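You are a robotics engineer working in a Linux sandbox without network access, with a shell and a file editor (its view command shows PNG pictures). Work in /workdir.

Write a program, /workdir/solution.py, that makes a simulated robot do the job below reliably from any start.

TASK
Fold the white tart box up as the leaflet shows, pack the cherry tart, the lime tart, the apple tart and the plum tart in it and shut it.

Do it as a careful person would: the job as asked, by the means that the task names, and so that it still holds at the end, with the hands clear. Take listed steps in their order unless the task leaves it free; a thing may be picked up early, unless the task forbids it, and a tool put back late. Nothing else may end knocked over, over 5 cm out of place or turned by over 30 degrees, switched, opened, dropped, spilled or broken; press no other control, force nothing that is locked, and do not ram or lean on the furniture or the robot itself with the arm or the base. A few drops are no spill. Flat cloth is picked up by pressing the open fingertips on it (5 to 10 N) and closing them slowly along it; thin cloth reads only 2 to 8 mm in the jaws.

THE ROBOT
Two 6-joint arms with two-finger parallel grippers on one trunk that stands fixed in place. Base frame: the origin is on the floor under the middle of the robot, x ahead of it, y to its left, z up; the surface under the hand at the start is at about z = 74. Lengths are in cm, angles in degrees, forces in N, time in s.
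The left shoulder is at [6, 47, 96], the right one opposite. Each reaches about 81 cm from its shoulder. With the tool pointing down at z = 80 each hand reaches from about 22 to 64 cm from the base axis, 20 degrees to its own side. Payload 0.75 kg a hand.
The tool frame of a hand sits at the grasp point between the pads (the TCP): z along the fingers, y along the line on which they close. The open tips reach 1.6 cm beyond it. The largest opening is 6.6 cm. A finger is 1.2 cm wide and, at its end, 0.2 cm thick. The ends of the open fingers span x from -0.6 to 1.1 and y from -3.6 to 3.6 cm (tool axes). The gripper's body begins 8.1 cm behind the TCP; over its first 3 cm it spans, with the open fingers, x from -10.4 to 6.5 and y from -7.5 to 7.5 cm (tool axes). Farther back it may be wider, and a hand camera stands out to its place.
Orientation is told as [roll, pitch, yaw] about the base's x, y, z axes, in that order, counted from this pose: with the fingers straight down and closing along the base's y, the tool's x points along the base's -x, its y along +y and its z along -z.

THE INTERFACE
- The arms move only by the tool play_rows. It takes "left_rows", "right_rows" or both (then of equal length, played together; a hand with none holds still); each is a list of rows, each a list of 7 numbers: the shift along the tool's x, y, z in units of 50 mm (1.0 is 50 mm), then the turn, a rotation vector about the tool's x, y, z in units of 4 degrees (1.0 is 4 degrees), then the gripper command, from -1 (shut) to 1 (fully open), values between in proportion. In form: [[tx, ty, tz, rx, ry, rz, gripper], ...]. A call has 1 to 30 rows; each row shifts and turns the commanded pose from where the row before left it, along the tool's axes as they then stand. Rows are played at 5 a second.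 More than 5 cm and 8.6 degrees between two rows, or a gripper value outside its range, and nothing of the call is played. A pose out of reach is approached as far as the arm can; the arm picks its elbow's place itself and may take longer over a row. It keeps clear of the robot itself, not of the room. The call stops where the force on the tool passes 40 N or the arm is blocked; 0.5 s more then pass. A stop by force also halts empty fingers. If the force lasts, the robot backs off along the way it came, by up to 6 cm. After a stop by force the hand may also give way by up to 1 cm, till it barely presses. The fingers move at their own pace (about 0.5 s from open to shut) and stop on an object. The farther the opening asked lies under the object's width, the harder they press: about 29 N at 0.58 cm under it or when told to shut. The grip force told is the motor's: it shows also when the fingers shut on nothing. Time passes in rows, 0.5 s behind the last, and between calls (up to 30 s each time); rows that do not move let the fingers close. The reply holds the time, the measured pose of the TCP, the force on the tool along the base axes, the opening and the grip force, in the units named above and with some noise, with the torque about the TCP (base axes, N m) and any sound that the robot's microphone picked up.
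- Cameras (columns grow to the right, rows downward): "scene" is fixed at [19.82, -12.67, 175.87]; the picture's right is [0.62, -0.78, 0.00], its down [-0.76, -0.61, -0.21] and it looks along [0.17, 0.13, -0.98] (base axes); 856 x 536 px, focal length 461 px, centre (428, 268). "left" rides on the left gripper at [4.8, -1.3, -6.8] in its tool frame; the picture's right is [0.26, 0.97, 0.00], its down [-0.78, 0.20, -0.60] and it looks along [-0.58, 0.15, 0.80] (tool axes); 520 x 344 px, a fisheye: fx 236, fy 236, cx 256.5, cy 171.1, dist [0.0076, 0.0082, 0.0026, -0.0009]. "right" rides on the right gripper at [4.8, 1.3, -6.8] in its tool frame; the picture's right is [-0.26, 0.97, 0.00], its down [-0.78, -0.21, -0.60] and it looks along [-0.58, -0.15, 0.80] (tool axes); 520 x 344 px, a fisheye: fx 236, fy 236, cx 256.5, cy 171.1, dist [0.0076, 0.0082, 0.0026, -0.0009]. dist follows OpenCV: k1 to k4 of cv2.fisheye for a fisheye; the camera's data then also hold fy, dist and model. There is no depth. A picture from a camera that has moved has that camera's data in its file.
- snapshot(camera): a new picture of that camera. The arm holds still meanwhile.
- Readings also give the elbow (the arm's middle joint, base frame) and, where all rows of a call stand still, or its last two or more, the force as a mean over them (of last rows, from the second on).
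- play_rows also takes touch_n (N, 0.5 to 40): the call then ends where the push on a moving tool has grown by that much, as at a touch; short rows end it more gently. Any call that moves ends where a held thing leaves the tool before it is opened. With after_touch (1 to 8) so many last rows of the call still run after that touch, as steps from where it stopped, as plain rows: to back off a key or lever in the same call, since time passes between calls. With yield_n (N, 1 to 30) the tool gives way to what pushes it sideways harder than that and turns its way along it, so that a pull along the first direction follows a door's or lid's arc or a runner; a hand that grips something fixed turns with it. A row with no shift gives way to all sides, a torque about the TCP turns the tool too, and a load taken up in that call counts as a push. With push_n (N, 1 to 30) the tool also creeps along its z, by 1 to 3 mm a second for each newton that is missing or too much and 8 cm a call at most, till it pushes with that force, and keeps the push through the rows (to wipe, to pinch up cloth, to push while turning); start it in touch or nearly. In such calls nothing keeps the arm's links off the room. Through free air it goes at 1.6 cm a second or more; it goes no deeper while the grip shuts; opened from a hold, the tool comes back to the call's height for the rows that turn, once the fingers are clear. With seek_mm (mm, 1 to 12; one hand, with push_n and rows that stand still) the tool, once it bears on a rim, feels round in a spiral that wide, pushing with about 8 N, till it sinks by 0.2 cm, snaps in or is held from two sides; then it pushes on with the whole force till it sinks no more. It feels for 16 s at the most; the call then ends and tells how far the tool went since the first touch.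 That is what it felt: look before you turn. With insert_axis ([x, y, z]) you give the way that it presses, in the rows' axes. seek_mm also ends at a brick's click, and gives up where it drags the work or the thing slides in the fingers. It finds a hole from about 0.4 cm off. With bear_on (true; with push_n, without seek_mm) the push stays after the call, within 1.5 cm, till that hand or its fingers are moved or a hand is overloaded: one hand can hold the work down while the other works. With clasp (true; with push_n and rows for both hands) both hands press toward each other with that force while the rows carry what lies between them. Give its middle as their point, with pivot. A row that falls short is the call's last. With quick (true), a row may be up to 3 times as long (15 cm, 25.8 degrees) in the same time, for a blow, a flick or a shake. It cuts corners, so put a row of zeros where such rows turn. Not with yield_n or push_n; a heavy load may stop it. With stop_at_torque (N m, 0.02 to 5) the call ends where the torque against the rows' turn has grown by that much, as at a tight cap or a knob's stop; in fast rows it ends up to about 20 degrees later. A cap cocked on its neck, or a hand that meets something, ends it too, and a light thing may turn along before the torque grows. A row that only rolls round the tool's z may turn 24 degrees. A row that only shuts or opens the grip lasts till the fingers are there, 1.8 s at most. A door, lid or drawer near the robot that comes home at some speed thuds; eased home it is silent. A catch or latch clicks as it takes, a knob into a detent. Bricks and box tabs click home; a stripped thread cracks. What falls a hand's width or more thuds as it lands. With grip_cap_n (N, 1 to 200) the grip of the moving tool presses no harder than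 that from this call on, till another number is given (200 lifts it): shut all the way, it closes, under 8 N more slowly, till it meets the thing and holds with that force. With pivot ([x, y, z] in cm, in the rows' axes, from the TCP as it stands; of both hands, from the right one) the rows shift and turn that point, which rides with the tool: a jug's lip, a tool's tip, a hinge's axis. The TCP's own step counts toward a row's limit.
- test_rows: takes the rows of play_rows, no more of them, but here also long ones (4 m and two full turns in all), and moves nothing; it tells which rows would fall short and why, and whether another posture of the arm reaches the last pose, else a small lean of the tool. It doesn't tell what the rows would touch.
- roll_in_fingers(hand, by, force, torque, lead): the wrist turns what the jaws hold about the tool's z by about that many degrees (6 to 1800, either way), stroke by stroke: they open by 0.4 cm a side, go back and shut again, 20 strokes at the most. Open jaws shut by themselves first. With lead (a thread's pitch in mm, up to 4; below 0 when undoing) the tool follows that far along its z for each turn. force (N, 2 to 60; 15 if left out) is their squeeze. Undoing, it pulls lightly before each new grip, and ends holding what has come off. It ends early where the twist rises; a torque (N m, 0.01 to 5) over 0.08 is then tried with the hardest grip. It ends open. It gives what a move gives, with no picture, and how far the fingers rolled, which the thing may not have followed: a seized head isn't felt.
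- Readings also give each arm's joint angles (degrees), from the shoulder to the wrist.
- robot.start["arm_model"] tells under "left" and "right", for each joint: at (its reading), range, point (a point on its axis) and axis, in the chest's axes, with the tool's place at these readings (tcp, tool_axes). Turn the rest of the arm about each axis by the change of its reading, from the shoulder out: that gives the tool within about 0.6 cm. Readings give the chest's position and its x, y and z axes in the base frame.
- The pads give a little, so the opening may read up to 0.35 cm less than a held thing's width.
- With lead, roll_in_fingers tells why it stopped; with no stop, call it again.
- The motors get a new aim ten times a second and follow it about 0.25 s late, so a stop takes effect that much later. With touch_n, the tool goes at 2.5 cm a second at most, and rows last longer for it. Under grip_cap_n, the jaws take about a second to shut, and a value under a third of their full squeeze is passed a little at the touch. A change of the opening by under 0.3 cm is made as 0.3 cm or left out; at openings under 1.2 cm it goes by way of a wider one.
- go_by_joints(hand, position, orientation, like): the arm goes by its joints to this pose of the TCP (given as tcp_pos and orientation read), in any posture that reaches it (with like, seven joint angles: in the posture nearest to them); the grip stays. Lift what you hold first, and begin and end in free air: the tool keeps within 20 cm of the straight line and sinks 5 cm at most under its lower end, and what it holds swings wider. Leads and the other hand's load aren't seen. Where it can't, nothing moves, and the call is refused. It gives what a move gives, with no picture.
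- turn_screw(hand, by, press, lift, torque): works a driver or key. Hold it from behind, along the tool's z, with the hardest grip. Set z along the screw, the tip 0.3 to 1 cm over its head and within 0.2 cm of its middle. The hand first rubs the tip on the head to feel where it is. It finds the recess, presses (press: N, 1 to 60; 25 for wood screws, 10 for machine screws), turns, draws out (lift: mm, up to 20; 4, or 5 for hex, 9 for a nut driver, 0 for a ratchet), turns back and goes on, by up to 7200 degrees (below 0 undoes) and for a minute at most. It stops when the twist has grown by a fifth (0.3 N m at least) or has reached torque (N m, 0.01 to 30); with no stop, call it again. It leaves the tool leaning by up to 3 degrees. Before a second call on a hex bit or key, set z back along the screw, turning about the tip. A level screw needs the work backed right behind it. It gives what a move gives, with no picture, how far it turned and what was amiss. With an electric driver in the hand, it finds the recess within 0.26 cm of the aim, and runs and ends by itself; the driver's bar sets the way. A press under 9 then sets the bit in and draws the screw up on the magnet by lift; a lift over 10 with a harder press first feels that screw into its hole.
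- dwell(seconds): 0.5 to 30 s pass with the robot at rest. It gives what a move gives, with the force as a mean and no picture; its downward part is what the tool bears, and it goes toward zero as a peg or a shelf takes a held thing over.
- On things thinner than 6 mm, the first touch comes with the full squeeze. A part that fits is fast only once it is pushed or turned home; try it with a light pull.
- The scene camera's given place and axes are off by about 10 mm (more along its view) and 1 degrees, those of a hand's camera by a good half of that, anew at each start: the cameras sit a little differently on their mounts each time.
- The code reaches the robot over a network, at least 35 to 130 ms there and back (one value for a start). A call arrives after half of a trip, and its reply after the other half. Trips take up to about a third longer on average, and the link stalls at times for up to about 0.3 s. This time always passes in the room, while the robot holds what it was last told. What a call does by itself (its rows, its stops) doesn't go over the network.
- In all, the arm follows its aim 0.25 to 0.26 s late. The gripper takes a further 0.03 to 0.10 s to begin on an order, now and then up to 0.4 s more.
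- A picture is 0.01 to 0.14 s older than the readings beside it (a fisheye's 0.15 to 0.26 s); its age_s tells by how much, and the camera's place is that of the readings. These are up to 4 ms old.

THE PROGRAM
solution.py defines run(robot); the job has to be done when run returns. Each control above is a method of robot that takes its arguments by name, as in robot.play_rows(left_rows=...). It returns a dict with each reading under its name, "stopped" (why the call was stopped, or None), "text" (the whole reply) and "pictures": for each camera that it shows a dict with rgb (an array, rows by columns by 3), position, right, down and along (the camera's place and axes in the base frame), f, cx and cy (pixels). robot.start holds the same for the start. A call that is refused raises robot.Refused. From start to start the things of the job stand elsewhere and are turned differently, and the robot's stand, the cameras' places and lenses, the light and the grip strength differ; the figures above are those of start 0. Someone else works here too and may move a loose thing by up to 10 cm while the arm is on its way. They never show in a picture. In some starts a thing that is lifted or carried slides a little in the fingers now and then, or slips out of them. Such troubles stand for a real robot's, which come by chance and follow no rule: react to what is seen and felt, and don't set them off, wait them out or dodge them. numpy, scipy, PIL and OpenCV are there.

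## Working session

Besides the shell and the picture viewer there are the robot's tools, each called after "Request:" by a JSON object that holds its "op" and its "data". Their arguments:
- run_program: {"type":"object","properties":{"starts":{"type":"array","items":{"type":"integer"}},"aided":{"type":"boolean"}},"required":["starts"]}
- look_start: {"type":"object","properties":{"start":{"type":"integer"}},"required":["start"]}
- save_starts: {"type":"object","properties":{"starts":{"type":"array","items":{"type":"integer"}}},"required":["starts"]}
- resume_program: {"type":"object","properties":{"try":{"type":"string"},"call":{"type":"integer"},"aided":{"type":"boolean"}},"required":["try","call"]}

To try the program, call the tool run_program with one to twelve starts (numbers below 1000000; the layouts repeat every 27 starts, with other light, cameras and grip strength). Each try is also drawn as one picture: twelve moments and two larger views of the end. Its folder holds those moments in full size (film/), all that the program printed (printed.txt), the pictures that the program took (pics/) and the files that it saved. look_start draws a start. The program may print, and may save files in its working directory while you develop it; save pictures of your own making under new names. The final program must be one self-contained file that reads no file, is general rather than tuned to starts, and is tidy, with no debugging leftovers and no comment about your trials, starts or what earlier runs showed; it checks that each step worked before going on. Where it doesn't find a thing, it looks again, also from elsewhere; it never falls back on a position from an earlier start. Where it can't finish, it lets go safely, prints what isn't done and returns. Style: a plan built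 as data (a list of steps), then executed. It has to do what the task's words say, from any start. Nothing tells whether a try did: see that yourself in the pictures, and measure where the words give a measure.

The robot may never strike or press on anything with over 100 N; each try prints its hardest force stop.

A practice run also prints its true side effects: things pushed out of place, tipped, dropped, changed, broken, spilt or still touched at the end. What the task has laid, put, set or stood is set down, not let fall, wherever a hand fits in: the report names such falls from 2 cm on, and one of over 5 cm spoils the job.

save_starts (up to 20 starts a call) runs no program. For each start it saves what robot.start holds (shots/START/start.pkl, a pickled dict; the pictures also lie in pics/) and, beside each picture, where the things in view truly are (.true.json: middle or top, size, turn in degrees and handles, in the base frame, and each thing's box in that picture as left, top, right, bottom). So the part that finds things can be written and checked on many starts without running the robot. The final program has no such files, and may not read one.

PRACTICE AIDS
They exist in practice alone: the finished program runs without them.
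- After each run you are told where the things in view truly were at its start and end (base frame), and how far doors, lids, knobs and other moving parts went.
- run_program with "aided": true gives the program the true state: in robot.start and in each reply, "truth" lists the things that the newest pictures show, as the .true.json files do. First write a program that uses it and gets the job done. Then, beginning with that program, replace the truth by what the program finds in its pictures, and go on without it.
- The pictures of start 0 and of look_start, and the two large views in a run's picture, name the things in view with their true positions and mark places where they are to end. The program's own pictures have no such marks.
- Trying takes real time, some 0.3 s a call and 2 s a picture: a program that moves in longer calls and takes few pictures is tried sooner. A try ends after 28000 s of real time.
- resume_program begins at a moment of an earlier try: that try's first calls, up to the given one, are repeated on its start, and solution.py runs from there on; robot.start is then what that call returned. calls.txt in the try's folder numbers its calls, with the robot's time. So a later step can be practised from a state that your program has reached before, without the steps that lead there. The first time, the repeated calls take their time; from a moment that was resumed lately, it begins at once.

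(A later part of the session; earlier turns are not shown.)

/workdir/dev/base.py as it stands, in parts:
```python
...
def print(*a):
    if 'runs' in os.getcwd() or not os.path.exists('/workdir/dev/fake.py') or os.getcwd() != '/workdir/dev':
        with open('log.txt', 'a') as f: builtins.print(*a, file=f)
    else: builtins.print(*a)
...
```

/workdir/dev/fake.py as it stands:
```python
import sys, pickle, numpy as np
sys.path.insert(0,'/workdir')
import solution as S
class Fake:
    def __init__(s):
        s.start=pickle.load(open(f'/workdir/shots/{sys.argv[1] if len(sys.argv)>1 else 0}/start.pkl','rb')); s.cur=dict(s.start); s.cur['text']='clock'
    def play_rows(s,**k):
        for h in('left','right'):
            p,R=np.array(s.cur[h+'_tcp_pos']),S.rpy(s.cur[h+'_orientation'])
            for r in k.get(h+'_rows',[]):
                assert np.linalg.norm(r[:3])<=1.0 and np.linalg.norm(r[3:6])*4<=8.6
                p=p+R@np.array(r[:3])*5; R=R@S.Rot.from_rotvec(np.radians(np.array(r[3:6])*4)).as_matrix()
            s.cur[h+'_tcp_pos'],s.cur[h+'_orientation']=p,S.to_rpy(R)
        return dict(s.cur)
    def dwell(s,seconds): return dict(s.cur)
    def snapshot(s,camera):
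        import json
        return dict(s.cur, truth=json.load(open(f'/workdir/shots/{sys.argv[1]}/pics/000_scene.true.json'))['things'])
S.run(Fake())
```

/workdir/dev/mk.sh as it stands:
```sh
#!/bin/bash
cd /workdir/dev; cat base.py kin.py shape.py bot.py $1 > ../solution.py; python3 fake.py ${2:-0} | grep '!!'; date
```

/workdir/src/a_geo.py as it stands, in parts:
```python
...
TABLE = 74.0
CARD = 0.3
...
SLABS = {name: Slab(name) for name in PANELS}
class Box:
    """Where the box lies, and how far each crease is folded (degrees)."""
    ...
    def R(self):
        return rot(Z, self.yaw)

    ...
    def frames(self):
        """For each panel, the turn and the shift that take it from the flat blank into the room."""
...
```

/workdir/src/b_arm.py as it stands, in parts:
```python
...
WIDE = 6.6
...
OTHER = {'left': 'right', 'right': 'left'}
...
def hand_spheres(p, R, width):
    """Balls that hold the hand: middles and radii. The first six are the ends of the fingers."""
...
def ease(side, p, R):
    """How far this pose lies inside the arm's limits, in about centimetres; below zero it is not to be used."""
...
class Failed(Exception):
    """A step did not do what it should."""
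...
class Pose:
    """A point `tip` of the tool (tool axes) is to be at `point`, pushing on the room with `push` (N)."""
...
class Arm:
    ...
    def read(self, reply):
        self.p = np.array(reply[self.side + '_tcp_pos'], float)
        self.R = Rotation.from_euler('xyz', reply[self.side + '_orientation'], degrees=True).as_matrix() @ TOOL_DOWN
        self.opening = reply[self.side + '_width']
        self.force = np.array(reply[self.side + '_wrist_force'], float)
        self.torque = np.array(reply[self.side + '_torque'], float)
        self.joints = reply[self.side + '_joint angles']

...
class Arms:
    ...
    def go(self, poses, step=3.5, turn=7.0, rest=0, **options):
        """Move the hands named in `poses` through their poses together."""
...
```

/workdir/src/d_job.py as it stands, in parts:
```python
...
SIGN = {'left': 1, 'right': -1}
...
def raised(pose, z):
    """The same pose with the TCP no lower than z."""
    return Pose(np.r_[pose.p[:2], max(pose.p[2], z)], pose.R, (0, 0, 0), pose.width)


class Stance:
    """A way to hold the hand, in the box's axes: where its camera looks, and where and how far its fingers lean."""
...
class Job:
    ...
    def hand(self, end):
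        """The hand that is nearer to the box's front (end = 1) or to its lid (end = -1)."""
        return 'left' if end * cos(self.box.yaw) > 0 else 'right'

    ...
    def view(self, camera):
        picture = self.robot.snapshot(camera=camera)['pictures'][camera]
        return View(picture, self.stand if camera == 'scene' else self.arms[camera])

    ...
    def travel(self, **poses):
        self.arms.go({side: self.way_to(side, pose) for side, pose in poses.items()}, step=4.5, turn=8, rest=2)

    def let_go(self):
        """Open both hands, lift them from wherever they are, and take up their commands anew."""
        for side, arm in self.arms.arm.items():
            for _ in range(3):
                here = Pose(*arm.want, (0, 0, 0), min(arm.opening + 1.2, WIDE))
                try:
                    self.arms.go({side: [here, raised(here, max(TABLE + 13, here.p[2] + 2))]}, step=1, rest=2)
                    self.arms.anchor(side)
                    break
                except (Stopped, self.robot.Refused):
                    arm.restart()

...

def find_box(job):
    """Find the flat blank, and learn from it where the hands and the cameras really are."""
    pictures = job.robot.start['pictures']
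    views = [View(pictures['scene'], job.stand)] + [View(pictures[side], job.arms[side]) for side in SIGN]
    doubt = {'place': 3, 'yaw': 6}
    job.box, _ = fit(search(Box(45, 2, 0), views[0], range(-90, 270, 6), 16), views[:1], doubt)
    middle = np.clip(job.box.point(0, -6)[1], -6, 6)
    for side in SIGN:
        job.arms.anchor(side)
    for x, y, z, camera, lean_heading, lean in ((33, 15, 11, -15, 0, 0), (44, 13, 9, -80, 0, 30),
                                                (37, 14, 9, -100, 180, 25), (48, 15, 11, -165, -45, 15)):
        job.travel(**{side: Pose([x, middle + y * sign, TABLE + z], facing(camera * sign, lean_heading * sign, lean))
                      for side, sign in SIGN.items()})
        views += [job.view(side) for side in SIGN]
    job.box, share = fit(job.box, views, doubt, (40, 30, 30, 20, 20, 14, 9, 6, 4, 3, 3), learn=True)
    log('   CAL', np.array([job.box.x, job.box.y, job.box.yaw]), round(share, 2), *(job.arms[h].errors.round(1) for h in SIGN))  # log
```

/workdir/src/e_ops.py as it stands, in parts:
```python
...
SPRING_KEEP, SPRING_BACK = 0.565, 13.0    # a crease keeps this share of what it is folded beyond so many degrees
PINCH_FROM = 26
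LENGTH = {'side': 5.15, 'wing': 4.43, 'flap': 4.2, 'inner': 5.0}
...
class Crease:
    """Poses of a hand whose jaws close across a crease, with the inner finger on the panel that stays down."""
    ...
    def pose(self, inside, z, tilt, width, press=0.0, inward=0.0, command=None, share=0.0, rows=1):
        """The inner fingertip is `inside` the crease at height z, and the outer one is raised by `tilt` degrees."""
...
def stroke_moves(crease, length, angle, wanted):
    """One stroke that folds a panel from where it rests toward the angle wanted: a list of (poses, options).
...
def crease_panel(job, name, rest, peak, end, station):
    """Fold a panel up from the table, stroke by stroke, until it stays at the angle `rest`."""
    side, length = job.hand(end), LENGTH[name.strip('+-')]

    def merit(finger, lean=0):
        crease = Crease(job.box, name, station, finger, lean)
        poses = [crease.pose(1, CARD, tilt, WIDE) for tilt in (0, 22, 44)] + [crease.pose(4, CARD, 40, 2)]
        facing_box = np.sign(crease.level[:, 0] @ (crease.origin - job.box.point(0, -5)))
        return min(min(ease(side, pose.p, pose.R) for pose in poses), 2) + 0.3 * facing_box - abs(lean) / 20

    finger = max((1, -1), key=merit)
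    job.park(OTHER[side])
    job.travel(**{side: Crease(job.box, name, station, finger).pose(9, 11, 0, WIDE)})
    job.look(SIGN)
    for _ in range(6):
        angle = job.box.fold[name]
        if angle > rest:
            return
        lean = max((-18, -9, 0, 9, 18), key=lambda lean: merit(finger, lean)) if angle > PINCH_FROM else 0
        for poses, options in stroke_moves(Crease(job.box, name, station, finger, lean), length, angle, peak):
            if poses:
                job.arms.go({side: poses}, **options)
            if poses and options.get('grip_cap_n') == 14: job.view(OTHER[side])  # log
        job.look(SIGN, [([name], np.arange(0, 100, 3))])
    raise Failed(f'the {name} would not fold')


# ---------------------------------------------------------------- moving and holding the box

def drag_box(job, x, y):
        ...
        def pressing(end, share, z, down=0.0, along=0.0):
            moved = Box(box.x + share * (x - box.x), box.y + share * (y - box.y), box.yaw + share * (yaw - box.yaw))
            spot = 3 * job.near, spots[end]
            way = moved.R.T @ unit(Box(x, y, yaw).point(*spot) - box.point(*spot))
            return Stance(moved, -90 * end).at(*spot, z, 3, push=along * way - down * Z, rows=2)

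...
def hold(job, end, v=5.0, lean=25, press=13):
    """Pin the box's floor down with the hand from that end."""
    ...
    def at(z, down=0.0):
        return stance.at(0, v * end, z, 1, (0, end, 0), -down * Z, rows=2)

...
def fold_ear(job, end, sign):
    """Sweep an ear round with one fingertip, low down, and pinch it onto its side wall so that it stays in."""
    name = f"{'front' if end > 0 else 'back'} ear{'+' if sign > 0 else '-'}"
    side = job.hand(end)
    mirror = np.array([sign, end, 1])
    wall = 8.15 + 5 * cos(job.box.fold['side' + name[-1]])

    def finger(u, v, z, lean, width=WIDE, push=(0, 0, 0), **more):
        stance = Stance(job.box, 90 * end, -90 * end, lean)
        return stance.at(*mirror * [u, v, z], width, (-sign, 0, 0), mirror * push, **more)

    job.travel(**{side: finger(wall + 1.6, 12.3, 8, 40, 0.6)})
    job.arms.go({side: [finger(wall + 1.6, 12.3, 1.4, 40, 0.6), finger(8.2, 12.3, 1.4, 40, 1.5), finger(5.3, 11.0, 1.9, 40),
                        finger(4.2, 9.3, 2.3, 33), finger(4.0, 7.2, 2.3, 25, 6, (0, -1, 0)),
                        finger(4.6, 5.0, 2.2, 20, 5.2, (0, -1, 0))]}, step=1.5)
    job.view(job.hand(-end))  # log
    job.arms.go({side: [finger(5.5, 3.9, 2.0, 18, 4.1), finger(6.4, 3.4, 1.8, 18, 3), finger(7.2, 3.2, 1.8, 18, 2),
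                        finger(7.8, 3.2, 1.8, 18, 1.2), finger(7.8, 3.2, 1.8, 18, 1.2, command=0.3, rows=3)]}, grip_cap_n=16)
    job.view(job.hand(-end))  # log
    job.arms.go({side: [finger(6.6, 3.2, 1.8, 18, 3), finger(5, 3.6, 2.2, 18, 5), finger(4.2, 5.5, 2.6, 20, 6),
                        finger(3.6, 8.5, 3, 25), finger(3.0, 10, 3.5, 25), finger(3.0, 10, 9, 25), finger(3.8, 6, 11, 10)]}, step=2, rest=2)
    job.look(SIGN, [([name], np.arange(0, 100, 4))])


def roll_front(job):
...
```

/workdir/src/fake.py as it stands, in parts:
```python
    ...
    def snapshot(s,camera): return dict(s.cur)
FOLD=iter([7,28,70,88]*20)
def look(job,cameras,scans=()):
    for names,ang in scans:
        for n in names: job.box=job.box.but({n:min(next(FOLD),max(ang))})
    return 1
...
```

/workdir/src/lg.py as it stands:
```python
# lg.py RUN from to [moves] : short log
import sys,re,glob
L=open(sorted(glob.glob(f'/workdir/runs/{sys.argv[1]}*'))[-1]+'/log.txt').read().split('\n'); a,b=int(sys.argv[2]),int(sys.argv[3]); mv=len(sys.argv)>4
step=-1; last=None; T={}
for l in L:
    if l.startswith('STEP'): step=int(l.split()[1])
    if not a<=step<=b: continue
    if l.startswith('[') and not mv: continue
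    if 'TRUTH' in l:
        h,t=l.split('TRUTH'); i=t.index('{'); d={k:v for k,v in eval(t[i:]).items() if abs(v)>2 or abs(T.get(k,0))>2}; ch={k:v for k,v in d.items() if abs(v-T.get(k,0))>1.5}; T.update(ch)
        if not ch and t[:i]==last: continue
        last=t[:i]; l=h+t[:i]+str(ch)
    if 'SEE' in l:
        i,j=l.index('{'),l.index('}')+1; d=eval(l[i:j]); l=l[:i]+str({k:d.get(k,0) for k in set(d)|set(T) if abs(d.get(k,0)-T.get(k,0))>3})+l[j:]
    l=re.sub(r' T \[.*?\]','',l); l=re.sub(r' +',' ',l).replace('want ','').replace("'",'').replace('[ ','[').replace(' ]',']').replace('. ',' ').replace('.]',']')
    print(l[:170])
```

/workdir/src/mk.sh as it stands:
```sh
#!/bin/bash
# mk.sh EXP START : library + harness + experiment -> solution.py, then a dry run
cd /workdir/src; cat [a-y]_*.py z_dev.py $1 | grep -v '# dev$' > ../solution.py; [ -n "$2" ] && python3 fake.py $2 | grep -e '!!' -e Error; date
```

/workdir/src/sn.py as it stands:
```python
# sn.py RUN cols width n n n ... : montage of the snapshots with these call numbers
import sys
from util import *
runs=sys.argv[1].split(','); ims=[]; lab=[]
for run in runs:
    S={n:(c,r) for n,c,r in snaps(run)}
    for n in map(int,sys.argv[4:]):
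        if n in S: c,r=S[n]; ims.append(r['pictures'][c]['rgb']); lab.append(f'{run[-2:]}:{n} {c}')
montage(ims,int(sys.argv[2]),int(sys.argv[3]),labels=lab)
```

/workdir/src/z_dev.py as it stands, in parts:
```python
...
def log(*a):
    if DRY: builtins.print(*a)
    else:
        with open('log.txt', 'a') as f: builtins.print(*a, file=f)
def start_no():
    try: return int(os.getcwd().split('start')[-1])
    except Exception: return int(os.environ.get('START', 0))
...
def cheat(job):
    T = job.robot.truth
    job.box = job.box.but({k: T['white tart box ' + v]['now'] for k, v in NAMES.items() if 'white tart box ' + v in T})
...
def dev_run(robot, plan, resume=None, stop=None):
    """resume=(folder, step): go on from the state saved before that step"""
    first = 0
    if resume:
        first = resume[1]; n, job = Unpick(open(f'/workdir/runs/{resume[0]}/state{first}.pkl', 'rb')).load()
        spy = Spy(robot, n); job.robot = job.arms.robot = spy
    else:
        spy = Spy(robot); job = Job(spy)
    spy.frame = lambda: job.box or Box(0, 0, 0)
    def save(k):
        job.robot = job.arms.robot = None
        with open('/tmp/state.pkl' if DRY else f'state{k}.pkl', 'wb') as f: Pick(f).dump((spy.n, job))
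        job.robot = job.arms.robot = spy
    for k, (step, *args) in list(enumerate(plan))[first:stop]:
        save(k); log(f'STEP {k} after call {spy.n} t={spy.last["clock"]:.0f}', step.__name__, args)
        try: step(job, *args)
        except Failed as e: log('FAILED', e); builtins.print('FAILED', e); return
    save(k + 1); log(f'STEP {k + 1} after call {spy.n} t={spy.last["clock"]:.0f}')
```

```bash
cd /workdir/src && python3 - <<'E'
s=open('e_ops.py').read()
s=s.replace("PINCH_FROM = 26","PINCH_FROM = 30")
a=s.index("    finger = max((1, -1), key=merit)"); b=s.index("# ---------------------------------------------------------------- moving and")
s=s[:a]+'''    finger = max((1, -1), key=merit)
    job.park(OTHER[side])
    job.travel(**{side: Crease(job.box, name, station, finger).pose(9, 11, 0, WIDE)})
    for _ in range(8):
        job.look(SIGN, [([name], np.arange(0, 100, 3))])
        angle = job.box.fold[name]
        if angle > rest:
            return
        lean = max((-18, -9, 0, 9, 18), key=lambda lean: merit(finger, lean)) if angle > PINCH_FROM else 0
        for poses, options in stroke_moves(Crease(job.box, name, station, finger, lean), length, angle, peak):
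            if poses:
                job.arms.go({side: poses}, **options)
            if poses and options.get('grip_cap_n') == 14: job.view(OTHER[side])  # log
    raise Failed(f'the {name} would not fold')


'''+s[b:]
s=s.replace("""            moved = Box(box.x + share""","""            share *= 1.07
            moved = Box(box.x + share""")
s=s.replace("wall + 1.6","wall + 2.4")
s=s.replace("""    job.look(SIGN, [([name], np.arange(0, 100, 4))])

""","""

def fold_ears(job, end):
    \"\"\"Turn in both ears at one end of the box.\"\"\"
    names = {sign: f"{'front' if end > 0 else 'back'} ear{'+' if sign > 0 else '-'}" for sign in (1, -1)}
    for _ in range(3):
        job.survey([([name], np.arange(-16, 112, 4)) for name in names.values()])
        todo = [sign for sign, name in names.items() if job.box.fold[name] < 60]
        if not todo:
            return
        job.park(job.hand(end))
        hold(job, -end)
        for sign in todo:
            fold_ear(job, end, sign)
    raise Failed('the ears would not stay in')

""")
open('e_ops.py','w').write(s)
s=open('d_job.py').read()
s=s.replace("""                here = Pose(*arm.want, (0, 0, 0), min(arm.opening + 1.2, WIDE))
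                try:
                    self.arms.go({side: [here, raised(here, max(TABLE + 13, here.p[2] + 2))]}, step=1, rest=2)
""","""                here = Pose(*arm.want, (0, 0, 0), min(arm.opening + 1.2, WIDE), rows=2)
                back = Pose(here.p, here.R, (0, 0, 4), here.width)
                try:
                    self.arms.go({side: [here, back, raised(back, TABLE + 13)]}, step=1, rest=2)
""")
s=s.replace("""

def find_box""","""
    def survey(self, scans=()):
        \"\"\"Look at the box from above both of its ends.\"\"\"
        self.travel(**{self.hand(end): Stance(self.box, -90 * end, -90 * end, 10).at(2 * self.near, 11 * end, 13, WIDE)
                       for end in (1, -1)})
        return self.look(SIGN, scans)


def attempt(job, step, *arguments):
    \"\"\"Carry out a step; where it is stopped or fails, let go and take it up again from what is then seen.\"\"\"
    for tries_left in (3, 2, 1, 0):
        try:
            return step(job, *arguments)
        except Failed as trouble:
            log('   RETRY', trouble)  # log
            job.let_go()
            if not tries_left or not isinstance(trouble, Stopped):
                raise


def find_box""")
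open('d_job.py','w').write(s)
s=open('z_dev.py').read()
s=s.replace("try: step(job, *args)","try: attempt(job, step, *args)")
open('z_dev.py','w').write(s)
s=open('fake.py').read()
s=s.replace("""FOLD=iter([7,28,70,88]*20)""","""FOLD={}""").replace("min(next(FOLD),max(ang))","min(next(FOLD.setdefault(n,iter([0]+([7,28,70] if 'ear' not in n else [])+[88]*50))),max(ang))")
open('fake.py','w').write(s)
E
cat > x3.py <<'E'
def park(job, end): job.park(job.hand(end))
def peek(job): cheat(job); job.survey(); job.view('scene')
PLAN = [(find_box,), (drag_box, 38.3, 3), (crease_panel, 'side+', 81, 160, 1, 6.5), (drag_box, 39.7, 2.5), (crease_panel, 'side-', 81, 160, 1, 5),
        (fold_ears, 1), (fold_ears, -1),
        (crease_panel, 'inner', 16, 90, 1, -2), (park, 1), (hold, -1, 5.5, 30), (roll_front,), (peek,)]
def run(robot): dev_run(robot, PLAN)
E
./mk.sh x3.py 19
```

```text
!! sim time 251.20000000000007
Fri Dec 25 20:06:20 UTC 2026
```

Request:
{"op": "run_program", "data": {"starts": [16,19], "aided": true}}

```text
start 16: the program ran to its end; ended at 362 s after 189 calls; force stops 1, the hardest at 41 N; side effects: none; picture: runs/035_start16/film.png
truly, at the start (base frame, cm): white tart box middle [48.7, 0.1, 74.1], turned -170.0 degrees; cherry tart middle [42.4, 27.7, 74.9], turned 16.0 degrees; white tart box inside top [48.7, -0.1, 74.3], turned -170.0 degrees; lime tart middle [43.8, -39.7, 74.9], turned 109.0 degrees; apple tart middle [60.5, 24.3, 74.9], turned 118.0 degrees; plum tart middle [54.1, -40.0, 74.9], turned -162.0 degrees; white tart box right front ear middle [36.3, 8.8, 74.1], turned to -0.0 degrees (shut 90.0, open 0.0); white tart box inner wall middle [45.8, 16.3, 74.1], turned to -0.0 degrees (shut 90.0, open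 0.0); white tart box wall top middle [46.3, 13.5, 74.1], turned to -0.0 degrees (shut 90.0, open 0.0); white tart box front wall middle [46.8, 10.7, 74.1], turned to -0.0 degrees (shut 90.0, open 0.0); white tart box right side middle [38.1, -1.7, 74.1], turned to -0.0 degrees (shut 90.0, open 0.0); white tart box right back ear middle [39.9, -12.3, 74.1], turned to 0.0 degrees (shut 90.0, open 0.0); white tart box right lid wing middle [42.8, -22.5, 74.1], turned to 0.0 degrees (shut 90.0, open 0.0); white tart box back wall middle [50.5, -10.5, 74.1], turned to -0.0 degrees (shut 90.0, open 0.0); white tart box left front ear middle [57.4, 12.5, 74.1], turned to -0.0 degrees (shut 90.0, open 0.0); white tart box lid middle [52.2, -20.5, 74.1], turned to 0.0 degrees (shut 90.0, open 0.0)
truly, at the end (base frame, cm): white tart box middle [44.1, -7.9, 74.1], turned 177.0 degrees; cherry tart middle [42.4, 27.7, 74.9], turned 16.0 degrees; white tart box inside top [44.1, -8.1, 74.3], turned 177.0 degrees; lime tart middle [43.7, -43.1, 74.9], turned 98.0 degrees; apple tart middle [60.5, 24.3, 74.9], turned 118.0 degrees; plum tart middle [54.1, -40.0, 74.9], turned -162.0 degrees; white tart box inner wall middle [44.8, 4.1, 81.0], turned to 37.6 degrees (shut 90.0, open 0.0); white tart box wall top middle [44.7, 3.8, 78.2], turned to 3.6 degrees (shut 90.0, open 0.0); white tart box right back ear middle [37.8, -15.4, 77.3], turned to 91.6 degrees (shut 90.0, open 0.0); white tart box right side middle [35.4, -7.5, 76.7], turned to 77.0 degrees (shut 90.0, open 0.0); white tart box right front ear middle [38.6, -0.2, 77.3], turned to 97.6 degrees (shut 90.0, open 0.0); white tart box front wall middle [44.6, 1.9, 76.1], turned to 48.2 degrees (shut 90.0, open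 0.0); white tart box left back ear middle [49.7, -16.9, 77.2], turned to 73.9 degrees (shut 90.0, open 0.0); white tart box left side middle [52.8, -8.4, 76.7], turned to 77.5 degrees (shut 90.0, open 0.0); white tart box left front ear middle [50.4, -0.5, 77.3], turned to 91.3 degrees (shut 90.0, open 0.0); white tart box back wall middle [43.5, -18.7, 74.1], turned to -0.0 degrees (shut 90.0, open 0.0)
truly, parts that move: white tart box right front ear turns from 90 (shut) to 0 (open) degrees: -0 at the start, -20.4 to 172 on the way, 97.6 at the end; white tart box inner wall turns from 90 (shut) to 0 (open) degrees: -0 at the start, -0 to 74.6 on the way, 37.6 at the end; white tart box wall top turns from 90 (shut) to 0 (open) degrees: -0 at the start, -0 to 14.1 on the way, 3.6 at the end; white tart box front wall turns from 90 (shut) to 0 (open) degrees: -0 at the start, -0.2 to 94.6 on the way, 48.2 at the end; white tart box right side turns from 90 (shut) to 0 (open) degrees: -0 at the start, -0 to 145.7 on the way, 77 at the end; white tart box right back ear turns from 90 (shut) to 0 (open) degrees: 0 at the start, -20.6 to 172 on the way, 91.6 at the end; white tart box right lid wing turns from 90 (shut) to 0 (open) degrees: 0 at the start, 0 to 0.4 on the way, 0.4 at the end; white tart box back wall turns from 90 (shut) to 0 (open) degrees: -0 at the start, -0.1 to 0.4 on the way, -0 at the end

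start 19: the program ran to its end; ended at 336 s after 178 calls; force stops 1, the hardest at 43 N; side effects: none; picture: runs/035_start19/film.png
truly, at the start (base frame, cm): white tart box middle [46.2, 0.7, 74.1], turned 179.0 degrees; cherry tart middle [32.0, 30.9, 74.9], turned 63.0 degrees; white tart box inside top [46.2, 0.5, 74.3], turned 179.0 degrees; lime tart middle [30.0, -32.7, 74.9], turned 111.0 degrees; apple tart middle [50.0, 27.5, 74.9], turned 12.0 degrees; plum tart middle [62.6, -31.4, 74.9], turned 45.0 degrees; white tart box right back ear middle [35.3, -9.8, 74.1], turned to 0.0 degrees (shut 90.0, open 0.0); white tart box right front ear middle [35.7, 11.7, 74.1], turned to -0.0 degrees (shut 90.0, open 0.0); white tart box right lid wing middle [36.1, -20.4, 74.1], turned to 0.0 degrees (shut 90.0, open 0.0); white tart box back wall middle [46.0, -10.0, 74.1], turned to -0.0 degrees (shut 90.0, open 0.0); white tart box right side middle [35.5, 0.9, 74.1], turned to -0.0 degrees (shut 90.0, open 0.0); white tart box lid middle [45.7, -20.2, 74.1], turned to 0.0 degrees (shut 90.0, open 0.0); white tart box inner wall middle [46.6, 17.1, 74.1], turned to 0.0 degrees (shut 90.0, open 0.0); white tart box wall top middle [46.5, 14.3, 74.1], turned to -0.0 degrees (shut 90.0, open 0.0); white tart box front wall middle [46.4, 11.4, 74.1], turned to -0.0 degrees (shut 90.0, open 0.0); white tart box lid flap middle [45.5, -30.0, 74.1], turned to 0.0 degrees (shut 90.0, open 0.0)
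truly, at the end (base frame, cm): white tart box middle [40.9, 4.6, 74.2], turned 175.0 degrees; cherry tart middle [32.0, 30.9, 74.9], turned 63.0 degrees; white tart box inside top [40.9, 4.4, 74.3], turned 175.0 degrees; lime tart middle [30.0, -32.7, 74.9], turned 111.0 degrees; apple tart middle [50.0, 27.5, 74.9], turned 12.0 degrees; plum tart middle [62.6, -31.4, 74.9], turned 45.0 degrees; white tart box right front ear middle [35.8, 12.7, 77.1], turned to 92.9 degrees (shut 90.0, open 0.0); white tart box left front ear middle [47.3, 11.8, 77.3], turned to 93.4 degrees (shut 90.0, open 0.0); white tart box right back ear middle [34.5, -2.5, 77.1], turned to 93.5 degrees (shut 90.0, open 0.0); white tart box right side middle [32.3, 5.3, 76.7], turned to 81.0 degrees (shut 90.0, open 0.0); white tart box front wall middle [41.7, 15.2, 74.9], turned to 16.7 degrees (shut 90.0, open 0.0); white tart box inner wall middle [42.1, 20.0, 77.6], turned to 27.6 degrees (shut 90.0, open 0.0); white tart box wall top middle [42.0, 18.0, 75.7], turned to 0.8 degrees (shut 90.0, open 0.0); white tart box left back ear middle [46.2, -4.5, 77.2], turned to 72.7 degrees (shut 90.0, open 0.0); white tart box back wall middle [40.0, -6.1, 74.2], turned to -0.1 degrees (shut 90.0, open 0.0); white tart box lid middle [39.2, -16.2, 74.1], turned to 0.0 degrees (shut 90.0, open 0.0)
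truly, parts that move: white tart box right back ear turns from 90 (shut) to 0 (open) degrees: 0 at the start, -29.7 to 172 on the way, 93.5 at the end; white tart box right front ear turns from 90 (shut) to 0 (open) degrees: -0 at the start, -29.4 to 172 on the way, 92.9 at the end; white tart box right lid wing turns from 90 (shut) to 0 (open) degrees: 0 at the start, 0 to 0.5 on the way, 0.5 at the end; white tart box back wall turns from 90 (shut) to 0 (open) degrees: -0 at the start, -0.4 to 0.4 on the way, -0.1 at the end; white tart box right side turns from 90 (shut) to 0 (open) degrees: -0 at the start, -0 to 149.1 on the way, 81 at the end; white tart box lid turns from 90 (shut) to 0 (open) degrees: 0 at the start, -0.1 to 0.1 on the way, 0 at the end; white tart box inner wall turns from 90 (shut) to 0 (open) degrees: 0 at the start, 0 to 71.9 on the way, 27.6 at the end; white tart box wall top turns from 90 (shut) to 0 (open) degrees: -0 at the start, -0 to 15.9 on the way, 0.8 at the end
```

```bash
cd /workdir/src; python3 lg.py 035_start19 2 9 | cut -c1-170;  python3 lg.py 035_start19 10 10 1 | cut -c1-170 | head -14; python3 lg.py 035_start16 10 10 1 | cut -c1-170 | head -12
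```

```text
STEP 2 after call 18 t=24 crease_panel [side+, 81, 160, 1, 6.5]
 [21] left ([38.7, 2.7, 74.2], 0.0, 0) {}
 SEE [38.87 2.98 -0.22] {} 0.86
 [26] left ([38.7, 2.4, 74.2], 3.0, 0) {side+: 17.8}
 SEE [38.84 2.59 2.6] {} 0.87
 [31] left ([38.2, 2.0, 74.2], 6.0, 0) {side+: 27.0}
 SEE [38.36 2.21 5.93] {} 0.89
 [36] left ([38.0, 1.8, 74.2], 8.0, 0) {side+: 44.0}
 SEE [38.14 2.04 7.74] {} 0.93
 [41] right ([38.0, 1.8, 74.1], 8.0, 0) {side+: 137.6, front ear+: -3.4, back ear+: -3.5}
 [43] left ([37.7, 1.8, 74.2], 8.0, 0) {side+: 79.7}
 SEE [37.88 2.03 8.07] {front ear+: 0, back ear+: 0} 0.94
 !! [stopped in row 3 (left hand): the held thing left the tool; the commanded pose is now the measured one]
 RETRY stopped in row 3 (left hand): the held thing left the tool; the commanded pose is now the measured one
 [54] left ([34.6, 0.6, 74.2], 15.0, 0) {side+: 82.4}
 SEE [34.85 0.75 14.52] {front ear+: 0, back ear+: 0} 0.87
STEP 3 after call 55 t=94 drag_box [39.7, 2.5]
 [58] left ([39.1, 2.3, 74.2], 2.0, 0) {}
 SEE [39.3 2.55 2.43] {front ear+: 0, back ear+: 0} 0.9
STEP 4 after call 59 t=103 crease_panel [side-, 81, 160, 1, 5]
 SEE [39.32 2.46 2.65] {front ear+: 0, back ear+: 0} 0.92
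 [67] left ([39.3, 2.2, 74.2], 3.0, 0) {side-: 21.4}
 SEE [39.53 2.35 2.86] {front ear+: 0, back ear+: 0} 0.93
 [72] left ([39.5, 2.0, 74.2], 3.0, 0) {side-: 36.1}
 SEE [39.75 2.2 3.06] {front ear+: 0, back ear+: 0} 0.96
 [77] right ([39.7, 1.8, 74.1], 3.0, 0) {side-: 134.8}
 [79] left ([40.3, 1.7, 74.2], 3.0, 0) {side-: 70.2}
 SEE [40.53 1.88 3.07] {front ear+: 0, back ear+: 0} 0.98
 [84] right ([40.6, 1.4, 74.1], 3.0, 0) {side-: 146.5, front ear-: -22.7, back ear-: -22.9}
 [86] left ([40.9, 1.5, 74.1], 2.0, 0) {side-: 81.0, front ear-: -7.3, back ear-: -7.2}
 SEE [41.16 1.69 2.67] {front ear-: 0, front ear+: 0, back ear-: 0, back ear+: 0} 0.89
 !!EASE 90 left [-0.3 5] [-38.74 80.84 29.62 -35.21 97.86 -130.95]
 [91] right ([41.1, 1.2, 74.1], 2.0, 0) {side+: 79.5, side-: 149.1, front ear-: -29.4, back ear-: -29.7}
 !!EASE 92 left [-0.3 0] [-38.74 80.84 29.62 -35.21 97.86 -130.95]
 [93] left ([41.6, 1.2, 74.2], 2.0, 0) {side-: 85.5, front ear-: -10.0, back ear-: -10.1}
 SEE [41.8 1.38 2.39] {front ear-: 0, front ear+: 0, back ear-: 0, back ear+: 0} 0.87
STEP 5 after call 94 t=168 fold_ears [1]
 SEE [41.69 1.56 2.36] {back ear-: 0, back ear+: 0} 0.9
 [103] right ([41.6, 1.2, 74.1], 2.0, 0) {front ear+: 134.5}
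 [105] right ([41.6, 1.2, 74.1], 2.0, 0) {side+: 82.9, front ear+: 172.0}
 [109] right ([41.6, 1.2, 74.1], 2.0, 0) {side+: 74.6, side-: 83.4, front ear+: 93.7, front ear-: 134.8}
 [111] right ([41.6, 1.2, 74.1], 2.0, 0) {front ear-: 172.0}
 [114] left ([41.4, 0.9, 74.1], 2.0, 0) {side-: 74.4, front ear-: 93.2}
 SEE [41.6 1.19 2.14] {front ear-: 104.0, back ear-: 0, back ear+: 0, side-: 85.3} 0.76
STEP 6 after call 115 t=216 fold_ears [-1]
 SEE [41.57 1.21 2.08] {front ear-: 104.0, back ear-: -18.6, side-: 83.6} 0.76
 [124] left ([41.4, 0.9, 74.1], 2.0, 0) {side+: 80.1, back ear+: 136.3}
 [126] left ([41.4, 0.9, 74.1], 2.0, 0) {side+: 83.1, back ear+: 172.0}
 [130] left ([41.5, 0.9, 74.1], 2.0, 0) {side+: 75.0, side-: 83.9, back ear+: 72.3, back ear-: 140.5}
 [132] left ([41.5, 0.9, 74.1], 2.0, 0) {back ear-: 172.0}
 [135] left ([41.2, 1.2, 74.2], 2.0, 0) {side-: 74.0, back ear-: 93.9}
 SEE [41.39 1.47 2.37] {front ear-: 103.9, back ear-: 98.5, side-: 82.5} 0.78
STEP 7 after call 136 t=260 crease_panel [inner, 16, 90, 1, -2]
 SEE [41.41 1.37 2.61] {front ear-: 103.3, back ear-: 98.4, side-: 81.8} 0.88
 [144] left ([40.7, 0.5, 74.2], 0.0, 0) {inner: 13.7, side-: 81.6}
 SEE [40.83 0.75 0.08] {front ear-: 102.7, back ear-: 98.3} 0.93
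 [149] left ([40.4, 0.3, 74.2], -1.0, 0) {inner: 27.8}
 SEE [40.57 0.48 -1.09] {front ear-: 102.3, back ear-: 97.9} 0.93
STEP 8 after call 150 t=286 park [1]
STEP 9 after call 151 t=290 hold [-1, 5.5, 30]
STEP 10 after call 153 t=295 roll_front []
[154] t=298 l [-0 20.5 4] off [0.02 0.32 -0] r [0.1 0.2 0.3] F [-5 1 3] w 2.07 gf 0.0
[155] t=302 l [0 13.29 6.13] off [-0.01 0.03 -0.11] r [-0 0.4 0.4] F [-1 3 -4] w 0.0 gf 0.0
 [156] right ([40.5, 0.5, 74.1], -1.0, 0) {front: 24.7, rim: 12.4, inner: 58.6, side+: 75.0, side-: 82.1, front ear+: 93.5, front ear-: 93.2, back ear+: 72.5, back ear-: 
[157] t=304 l [-0 5.49 5.71] off [0.29 -0.49 0.72] r [-1 -0.2 0.6] F [-4 5 5] w 4.05 gf 1.8
 [158] right ([40.5, 0.5, 74.1], -1.0, 0) {front: 89.4, inner: 71.9, front ear+: 101.6}
 !! [stopped in row 5 (left hand): the force on the tool passed its limit at 43 N (the readings are from after the stop); the commanded pose is now the measured one]
[159] t=306 l [-0 5 1.2] off [0.59 -0.56 4.87] r [-9.3 -1.2 0.4] F [4 -3 4] w 3.45 gf 0.8
 RETRY stopped in row 5 (left hand): the force on the tool passed its limit at 43 N (the readings are from after the stop); the commanded pose is now the measured one
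[160] t=308 l [0.92 7.03 13] off [0.1 -0.11 0.84] r [-1.4 -0.5 0] F [-1 -1 -3] w 4.65 gf 0.2
[162] t=313 r [0.65 -7.95 13] off [0.18 0.2 1.04] r [1.1 -1.2 0.2] F [0 0 -3] w 2.25 gf 0.1
[164] t=317 l [-0 20.5 4] off [-0.08 -0 -0.12] r [-0.1 -0.1 -0.1] F [-1 1 3] w 0.39 gf 0.2
[165] t=320 l [0 13.29 6.13] off [-0.16 -0.41 -0.03] r [-0.3 0.3 -0.1] F [-0 1 -4] w 0.0 gf 19.4
 [166] right ([40.9, 4.6, 74.2], -5.0, 0) {front: 16.7, inner: 27.6, side+: 78.0, front ear+: 93.4}
STEP 10 after call 164 t=321 roll_front []
[165] t=325 l [-0 20.5 4] off [0.16 0.01 -0.04] r [0.2 -0.2 -0.3] F [-3 0 2] w 2.1 gf 0.0
[166] t=328 l [0 13.29 6.13] off [0.24 0.25 -0.13] r [0 0.1 0.4] F [-2 3 -3] w 0.0 gf 0.0
 [167] right ([44.2, 1.0, 74.1], -4.0, 0) {front: 23.3, rim: 11.7, inner: 58.4, side+: 76.4, side-: 72.0, front ear+: 72.6, front ear-: 98.4, back ear+: 73.3, back ear-: 
[168] t=330 l [0 5.49 5.71] off [0.39 -0.31 0.73] r [-0.9 -0.5 0.3] F [-6 5 6] w 4.06 gf 2.4
 [169] right ([44.2, 1.0, 74.1], -4.0, 0) {front: 87.1, inner: 74.6, front ear+: 95.5, front ear-: 107.7}
 !! [stopped in row 5 (left hand): the force on the tool passed its limit at 41 N (the readings are from after the stop); the commanded pose is now the measured one]
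[170] t=332 l [0 5 1.2] off [0.81 -0.68 4.92] r [-8.1 -1.6 -0.1] F [5 -5 3] w 3.51 gf 1.4
 RETRY stopped in row 5 (left hand): the force on the tool passed its limit at 41 N (the readings are from after the stop); the commanded pose is now the measured one
[171] t=335 l [1.11 6.79 13] off [0.23 -0.01 0.88] r [-1.2 -1 0.1] F [-1 0 -5] w 4.71 gf 0.0
[173] t=339 r [0.54 -8.07 13] off [0.23 0.26 0.98] r [0.8 -1.1 0.1] F [1 1 -3] w 2.25 gf 0.0
[175] t=343 l [-0 20.5 4] off [0.23 0.11 -0.03] r [0.1 -0.4 0.1] F [-0 -0 0] w 1.11 gf 0.1
```

```bash
cd /workdir/src && cat > x6.py <<'E'
def park(job, end): job.park(job.hand(end))
def peek(job): cheat(job); job.survey(); job.view('scene')
def square(job, sign):
    side = job.hand(1); st = Stance(job.box, 90, -90, 15)
    at = lambda u, z, w, **k: st.at(sign * u, 3.5, z, w, (sign, 0, 0), **k)
    job.travel(**{side: at(10.6, 8, 4)})
    job.arms.go({side: [at(10.6, 3.3, 4), at(7.9, 3.3, 2.5, rows=3), at(7.9, 3.3, 2.5, rows=2)]}, step=2)
    job.view(job.hand(-1))
    job.arms.go({side: [at(9.6, 3.3, 3.5, rows=3), at(9.6, 9, 3.5)]}, step=2, rest=2)
    job.view(side)
PLAN = [None] * 9 + [(hold, -1, 5.5, 30), (square, 1), (square, -1), (roll_front,), (peek,)]
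def attempt(job, step, *a): step(job, *a)
def run(robot): dev_run(robot, PLAN, (f'035_start{start_no()}', 9))
E
./mk.sh x6.py 19; grep "STEP 9" ../runs/035_start{16,19}/log.txt
```

```text
!! sim time 41.0
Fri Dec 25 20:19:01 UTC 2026
../runs/035_start16/log.txt:STEP 9 after call 162 t=317 hold [-1, 5.5, 30]
../runs/035_start19/log.txt:STEP 9 after call 151 t=290 hold [-1, 5.5, 30]
```

Request:
{"op": "resume_program", "data": {"try": "035_start19", "call": 151, "aided": true}}

```text
start 19: the program ran to its end; ended at 323 s after 18 calls; force stops 1, the hardest at 43 N; side effects: tart box is still touched; tart box roll is still touched; tart box inner is still touched; picture: runs/036_start19/film.png
truly, at the start (base frame, cm): white tart box middle [46.2, 0.7, 74.1], turned 179.0 degrees; cherry tart middle [32.0, 30.9, 74.9], turned 63.0 degrees; white tart box inside top [46.2, 0.5, 74.3], turned 179.0 degrees; lime tart middle [30.0, -32.7, 74.9], turned 111.0 degrees; apple tart middle [50.0, 27.5, 74.9], turned 12.0 degrees; plum tart middle [62.6, -31.4, 74.9], turned 45.0 degrees; white tart box right back ear middle [35.3, -9.8, 74.1], turned to 0.0 degrees (shut 90.0, open 0.0); white tart box right front ear middle [35.7, 11.7, 74.1], turned to -0.0 degrees (shut 90.0, open 0.0); white tart box right lid wing middle [36.1, -20.4, 74.1], turned to 0.0 degrees (shut 90.0, open 0.0); white tart box back wall middle [46.0, -10.0, 74.1], turned to -0.0 degrees (shut 90.0, open 0.0); white tart box right side middle [35.5, 0.9, 74.1], turned to -0.0 degrees (shut 90.0, open 0.0); white tart box lid middle [45.7, -20.2, 74.1], turned to 0.0 degrees (shut 90.0, open 0.0); white tart box inner wall middle [46.6, 17.1, 74.1], turned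 to 0.0 degrees (shut 90.0, open 0.0); white tart box wall top middle [46.5, 14.3, 74.1], turned to -0.0 degrees (shut 90.0, open 0.0); white tart box front wall middle [46.4, 11.4, 74.1], turned to -0.0 degrees (shut 90.0, open 0.0); white tart box lid flap middle [45.5, -30.0, 74.1], turned to 0.0 degrees (shut 90.0, open 0.0)
truly, at the end (base frame, cm): white tart box middle [40.6, 0.5, 74.1], turned 179.0 degrees; cherry tart middle [32.0, 30.9, 74.9], turned 63.0 degrees; white tart box inside top [40.6, 0.3, 74.3], turned 179.0 degrees; lime tart middle [30.0, -32.7, 74.9], turned 111.0 degrees; apple tart middle [50.0, 27.5, 74.9], turned 12.0 degrees; plum tart middle [62.6, -31.4, 74.9], turned 45.0 degrees; white tart box inner wall middle [40.7, 5.0, 79.8], turned to 64.9 degrees (shut 90.0, open 0.0); white tart box wall top middle [40.8, 7.7, 79.5], turned to 16.9 degrees (shut 90.0, open 0.0); white tart box front wall middle [40.8, 8.2, 76.7], turned to 98.6 degrees (shut 90.0, open 0.0); white tart box back wall middle [40.3, -10.2, 74.2], turned to 0.1 degrees (shut 90.0, open 0.0); white tart box left back ear middle [46.6, -8.3, 77.3], turned to 72.5 degrees (shut 90.0, open 0.0); white tart box right back ear middle [34.4, -7.0, 77.3], turned to 93.7 degrees (shut 90.0, open 0.0); white tart box left front ear middle [47.5, 6.1, 77.1], turned to 135.1 degrees (shut 90.0, open 0.0); white tart box right front ear middle [33.8, 6.2, 77.1], turned to 139.6 degrees (shut 90.0, open 0.0); white tart box left side middle [49.4, 0.3, 76.6], turned to 75.0 degrees (shut 90.0, open 0.0); white tart box right side middle [31.8, 0.7, 76.6], turned to 76.1 degrees (shut 90.0, open 0.0)
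truly, parts that move: white tart box right back ear turns from 90 (shut) to 0 (open) degrees: 0 at the start, -29.7 to 172 on the way, 93.7 at the end; white tart box right front ear turns from 90 (shut) to 0 (open) degrees: -0 at the start, -29.4 to 172 on the way, 139.6 at the end; white tart box right lid wing turns from 90 (shut) to 0 (open) degrees: 0 at the start, 0 to 0.5 on the way, 0.5 at the end; white tart box back wall turns from 90 (shut) to 0 (open) degrees: -0 at the start, -0.1 to 0.2 on the way, 0.1 at the end; white tart box right side turns from 90 (shut) to 0 (open) degrees: -0 at the start, -0 to 149.1 on the way, 76.1 at the end; white tart box lid turns from 90 (shut) to 0 (open) degrees: 0 at the start, -0.2 to 0.1 on the way, -0.2 at the end; white tart box inner wall turns from 90 (shut) to 0 (open) degrees: 0 at the start, 0 to 64.9 on the way, 64.9 at the end; white tart box wall top turns from 90 (shut) to 0 (open) degrees: -0 at the start, -0 to 16.9 on the way, 16.9 at the end
FAILED stopped in row 5 (left hand): the force on the tool passed its limit at 43 N (the readings are from after the stop); the commanded pose is now the measured one
```

```bash
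cd /workdir/src; python3 lg.py 036_start19 10 12 1 | cut -c1-200; python3 sn.py 036_start19 2 600 157 162 165 167
```

```text
STEP 10 after call 153 t=295 square [1]
[154] t=300 l [8.6 3.87 9.56] off [0.06 0.13 0.03] r [-0.1 -0 -0.1] F [-9 7 0] w 3.87 gf 0.1
[155] t=303 l [7.9 3.5 3.3] off [0.39 0.36 -0.26] r [0.1 -0.1 0.6] F [10 -9 -4] w 2.46 gf 1.4
 [156] right ([40.5, 0.5, 74.1], -1.0, 0) {inner: 27.8, side+: 92.0, side-: 82.1, front ear+: 93.5, front ear-: 93.2, back ear+: 72.5, back ear-: 93.7}
[157] t=305 l [9.6 3.5 9] off [-0.19 0.06 -0.5] r [0.3 0.4 -0] F [-0 1 -3] w 3.48 gf 0.0
 [158] left ([40.5, 0.5, 74.1], -1.0, 0) {side+: 82.8}
STEP 11 after call 158 t=305 square [-1]
[159] t=307 l [-8.6 3.87 9.56] off [0.26 -0.32 0.05] r [0.2 0.2 0] F [5 -7 -2] w 3.96 gf 0.1
[160] t=310 l [-7.9 3.5 3.3] off [-0.17 -0.18 0.1] r [0.1 -0 -0.2] F [-5 7 2] w 2.49 gf 0.4
 [161] right ([40.5, 0.5, 74.1], -1.0, 0) {side-: 91.8}
[162] t=312 l [-9.6 3.5 9] off [-0 0.11 -0.25] r [0.3 0.2 0.1] F [-0 0 -3] w 3.51 gf 0.2
 [163] left ([40.5, 0.5, 74.1], -1.0, 0) {side-: 86.0}
STEP 12 after call 163 t=312 roll_front []
[164] t=316 l [-0 20.5 4] off [-0.12 -0.14 0.13] r [0.1 0 0.4] F [-1 0 1] w 0.0 gf 7.0
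[165] t=319 l [0 13.29 6.13] off [0.16 0.01 0.01] r [-0 0.4 0.6] F [-2 4 -4] w 0.0 gf 7.1
 [166] right ([40.5, 0.5, 74.1], -1.0, 0) {front: 22.3, rim: 13.3, inner: 61.6}
[167] t=321 l [-0 5.49 5.71] off [0.42 -0.6 1.48] r [-1.6 -0.8 1.1] F [-5 6 12] w 3.96 gf 0.0
 [168] right ([40.5, 0.5, 74.1], -1.0, 0) {front: 90.6, rim: 9.0}
 !! [stopped in row 5 (left hand): the force on the tool passed its limit at 43 N (the readings are from after the stop); the commanded pose is now the measured one]
[169] t=323 l [-0 5 1.2] off [0.62 -0.84 4.77] r [-6.8 -1.4 0.6] F [3 -3 6] w 3.36 gf 0.0
FAILED stopped in row 5 (left hand): the force on the tool passed its limit at 43 N (the readings are from after the stop); the commanded pose is now the measured one
Traceback (most recent call last):
  File "/workdir/src/sn.py", line 9, in <module>
    montage(ims,int(sys.argv[2]),int(sys.argv[3]),labels=lab)
    ~~~~~~~^^^^^^^^^^^^^^^^^^^^^^^^^^^^^^^^^^^^^^^^^^^^^^^^^^
  File "/workdir/src/util.py", line 20, in montage
    h=max(i.height for i in ims); M=Image.new('RGB',(cols*w,-(-len(ims)//cols)*h))
ValueError: max() iterable argument is empty
```

View /workdir/runs/036_start19/film.png

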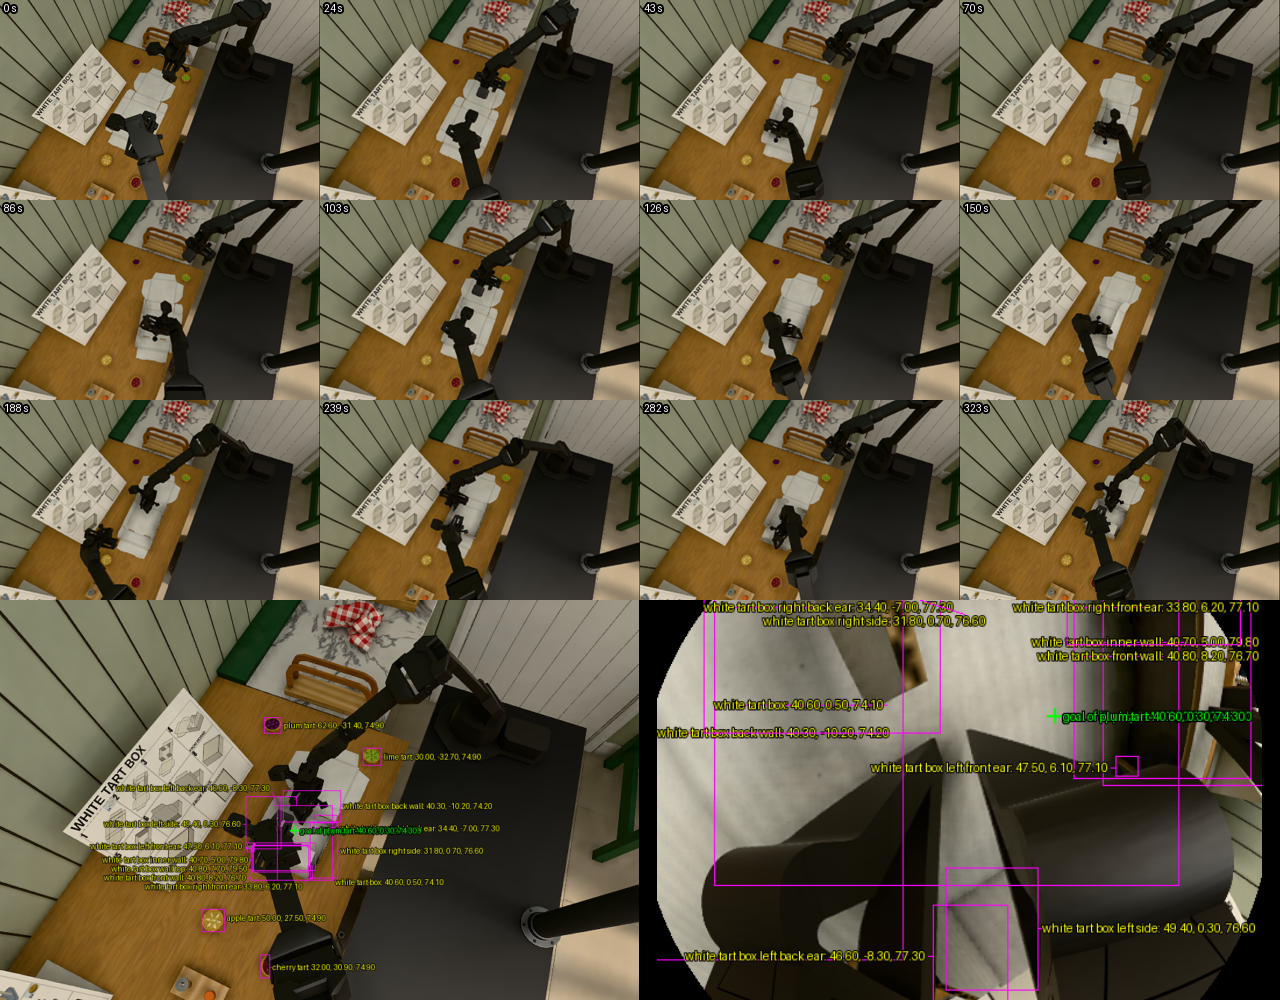

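```bash
cd /workdir/src; cat > t15.py <<'E'
from t14 import *
F={'side+':85,'side-':85,'front ear+':93,'front ear-':93,'back ear+':93,'back ear-':93}
box=Box(40,2,0,F)
walls=lambda pts: np.min([((pts-t)@R@SLABS[n].normals.T-SLABS[n].limits).max(axis=1) for n,(R,t) in box.frames().items() if 'side' in n or 'ear' in n],axis=0)
for finger in(1,-1):
  for st,lean in((0,0),(0,10),(0,-10),(0,20),(0,-20)):
    c=Crease(box,'inner',st,finger,lean); out=[]
    for inside,t,w in((1,44,5),(1.6,44,1),(4.2,44,3),(4.2,44,1.5),(4.2,35,1.5),(4.2,25,1.5)):
        p=c.pose(inside,CARD,t,w); m,r=hand_spheres(p.p,p.R,w); d=walls(m)-r; out.append((round(d.min(),1),int(d.argmin()),round(ease('left',p.p,p.R),1)))
    print(finger,st,lean,'camx',c.level[:,0].round(1),[tuple(map(float,o)) for o in out])
E
python3 t15.py
```

```text
1 0 0 camx [1. 0. 0.] [(0.7, 11.0, 2.1), (-0.1, 25.0, -0.0), (1.1, 25.0, -1.9), (0.9, 23.0, -3.2), (0.9, 25.0, 1.1), (1.1, 9.0, 4.1)]
1 0 10 camx [1.  0.  0.2] [(-0.3, 11.0, 3.6), (-0.3, 23.0, 1.7), (0.4, 23.0, 0.6), (-0.1, 23.0, -0.1), (0.8, 23.0, 2.8), (0.4, 9.0, 5.4)]
1 0 -10 camx [ 1.   0.  -0.2] [(-0.1, 11.0, 0.2), (-0.6, 25.0, -3.0), (0.6, 25.0, -4.6), (0.9, 25.0, -4.8), (0.3, 25.0, -1.4), (0.6, 9.0, 2.4)]
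1 0 20 camx [0.9 0.  0.3] [(-0.9, 9.0, 4.8), (-0.9, 9.0, 3.2), (-0.3, 23.0, 2.4), (-0.3, 23.0, 1.8), (-0.4, 23.0, 4.1), (-0.1, 9.0, 6.4)]
1 0 -20 camx [ 0.9  0.  -0.3] [(-0.7, 9.0, -3.7), (-1.3, 25.0, -5.0), (-0.5, 25.0, -4.8), (-0.6, 25.0, -4.9), (-0.5, 25.0, -4.4), (-0.0, 25.0, -0.4)]
-1 0 0 camx [-1.  0.  0.] [(0.7, 10.0, 1.7), (-0.1, 25.0, -0.7), (1.1, 25.0, -3.1), (0.9, 23.0, -4.8), (0.9, 25.0, 0.6), (1.1, 8.0, 3.7)]
-1 0 10 camx [-1.   0.  -0.2] [(-0.1, 10.0, 3.2), (-0.6, 25.0, 1.3), (0.6, 25.0, 0.0), (0.9, 25.0, -0.7), (0.3, 25.0, 2.4), (0.6, 8.0, 5.1)]
-1 0 -10 camx [-1.   0.   0.2] [(-0.3, 10.0, -0.4), (-0.3, 23.0, -4.9), (0.4, 23.0, -4.6), (-0.1, 23.0, -4.8), (0.8, 23.0, -2.6), (0.4, 8.0, 1.9)]
-1 0 20 camx [-0.9  0.  -0.3] [(-0.7, 8.0, 4.6), (-1.3, 25.0, 2.9), (-0.5, 25.0, 2.0), (-0.6, 25.0, 1.4), (-0.5, 25.0, 3.9), (-0.0, 25.0, 6.2)]
-1 0 -20 camx [-0.9  0.   0.3] [(-0.9, 8.0, -4.7), (-0.9, 8.0, -5.1), (-0.3, 23.0, -4.8), (-0.3, 23.0, -4.9), (-0.4, 23.0, -4.4), (-0.1, 8.0, -1.3)]
```

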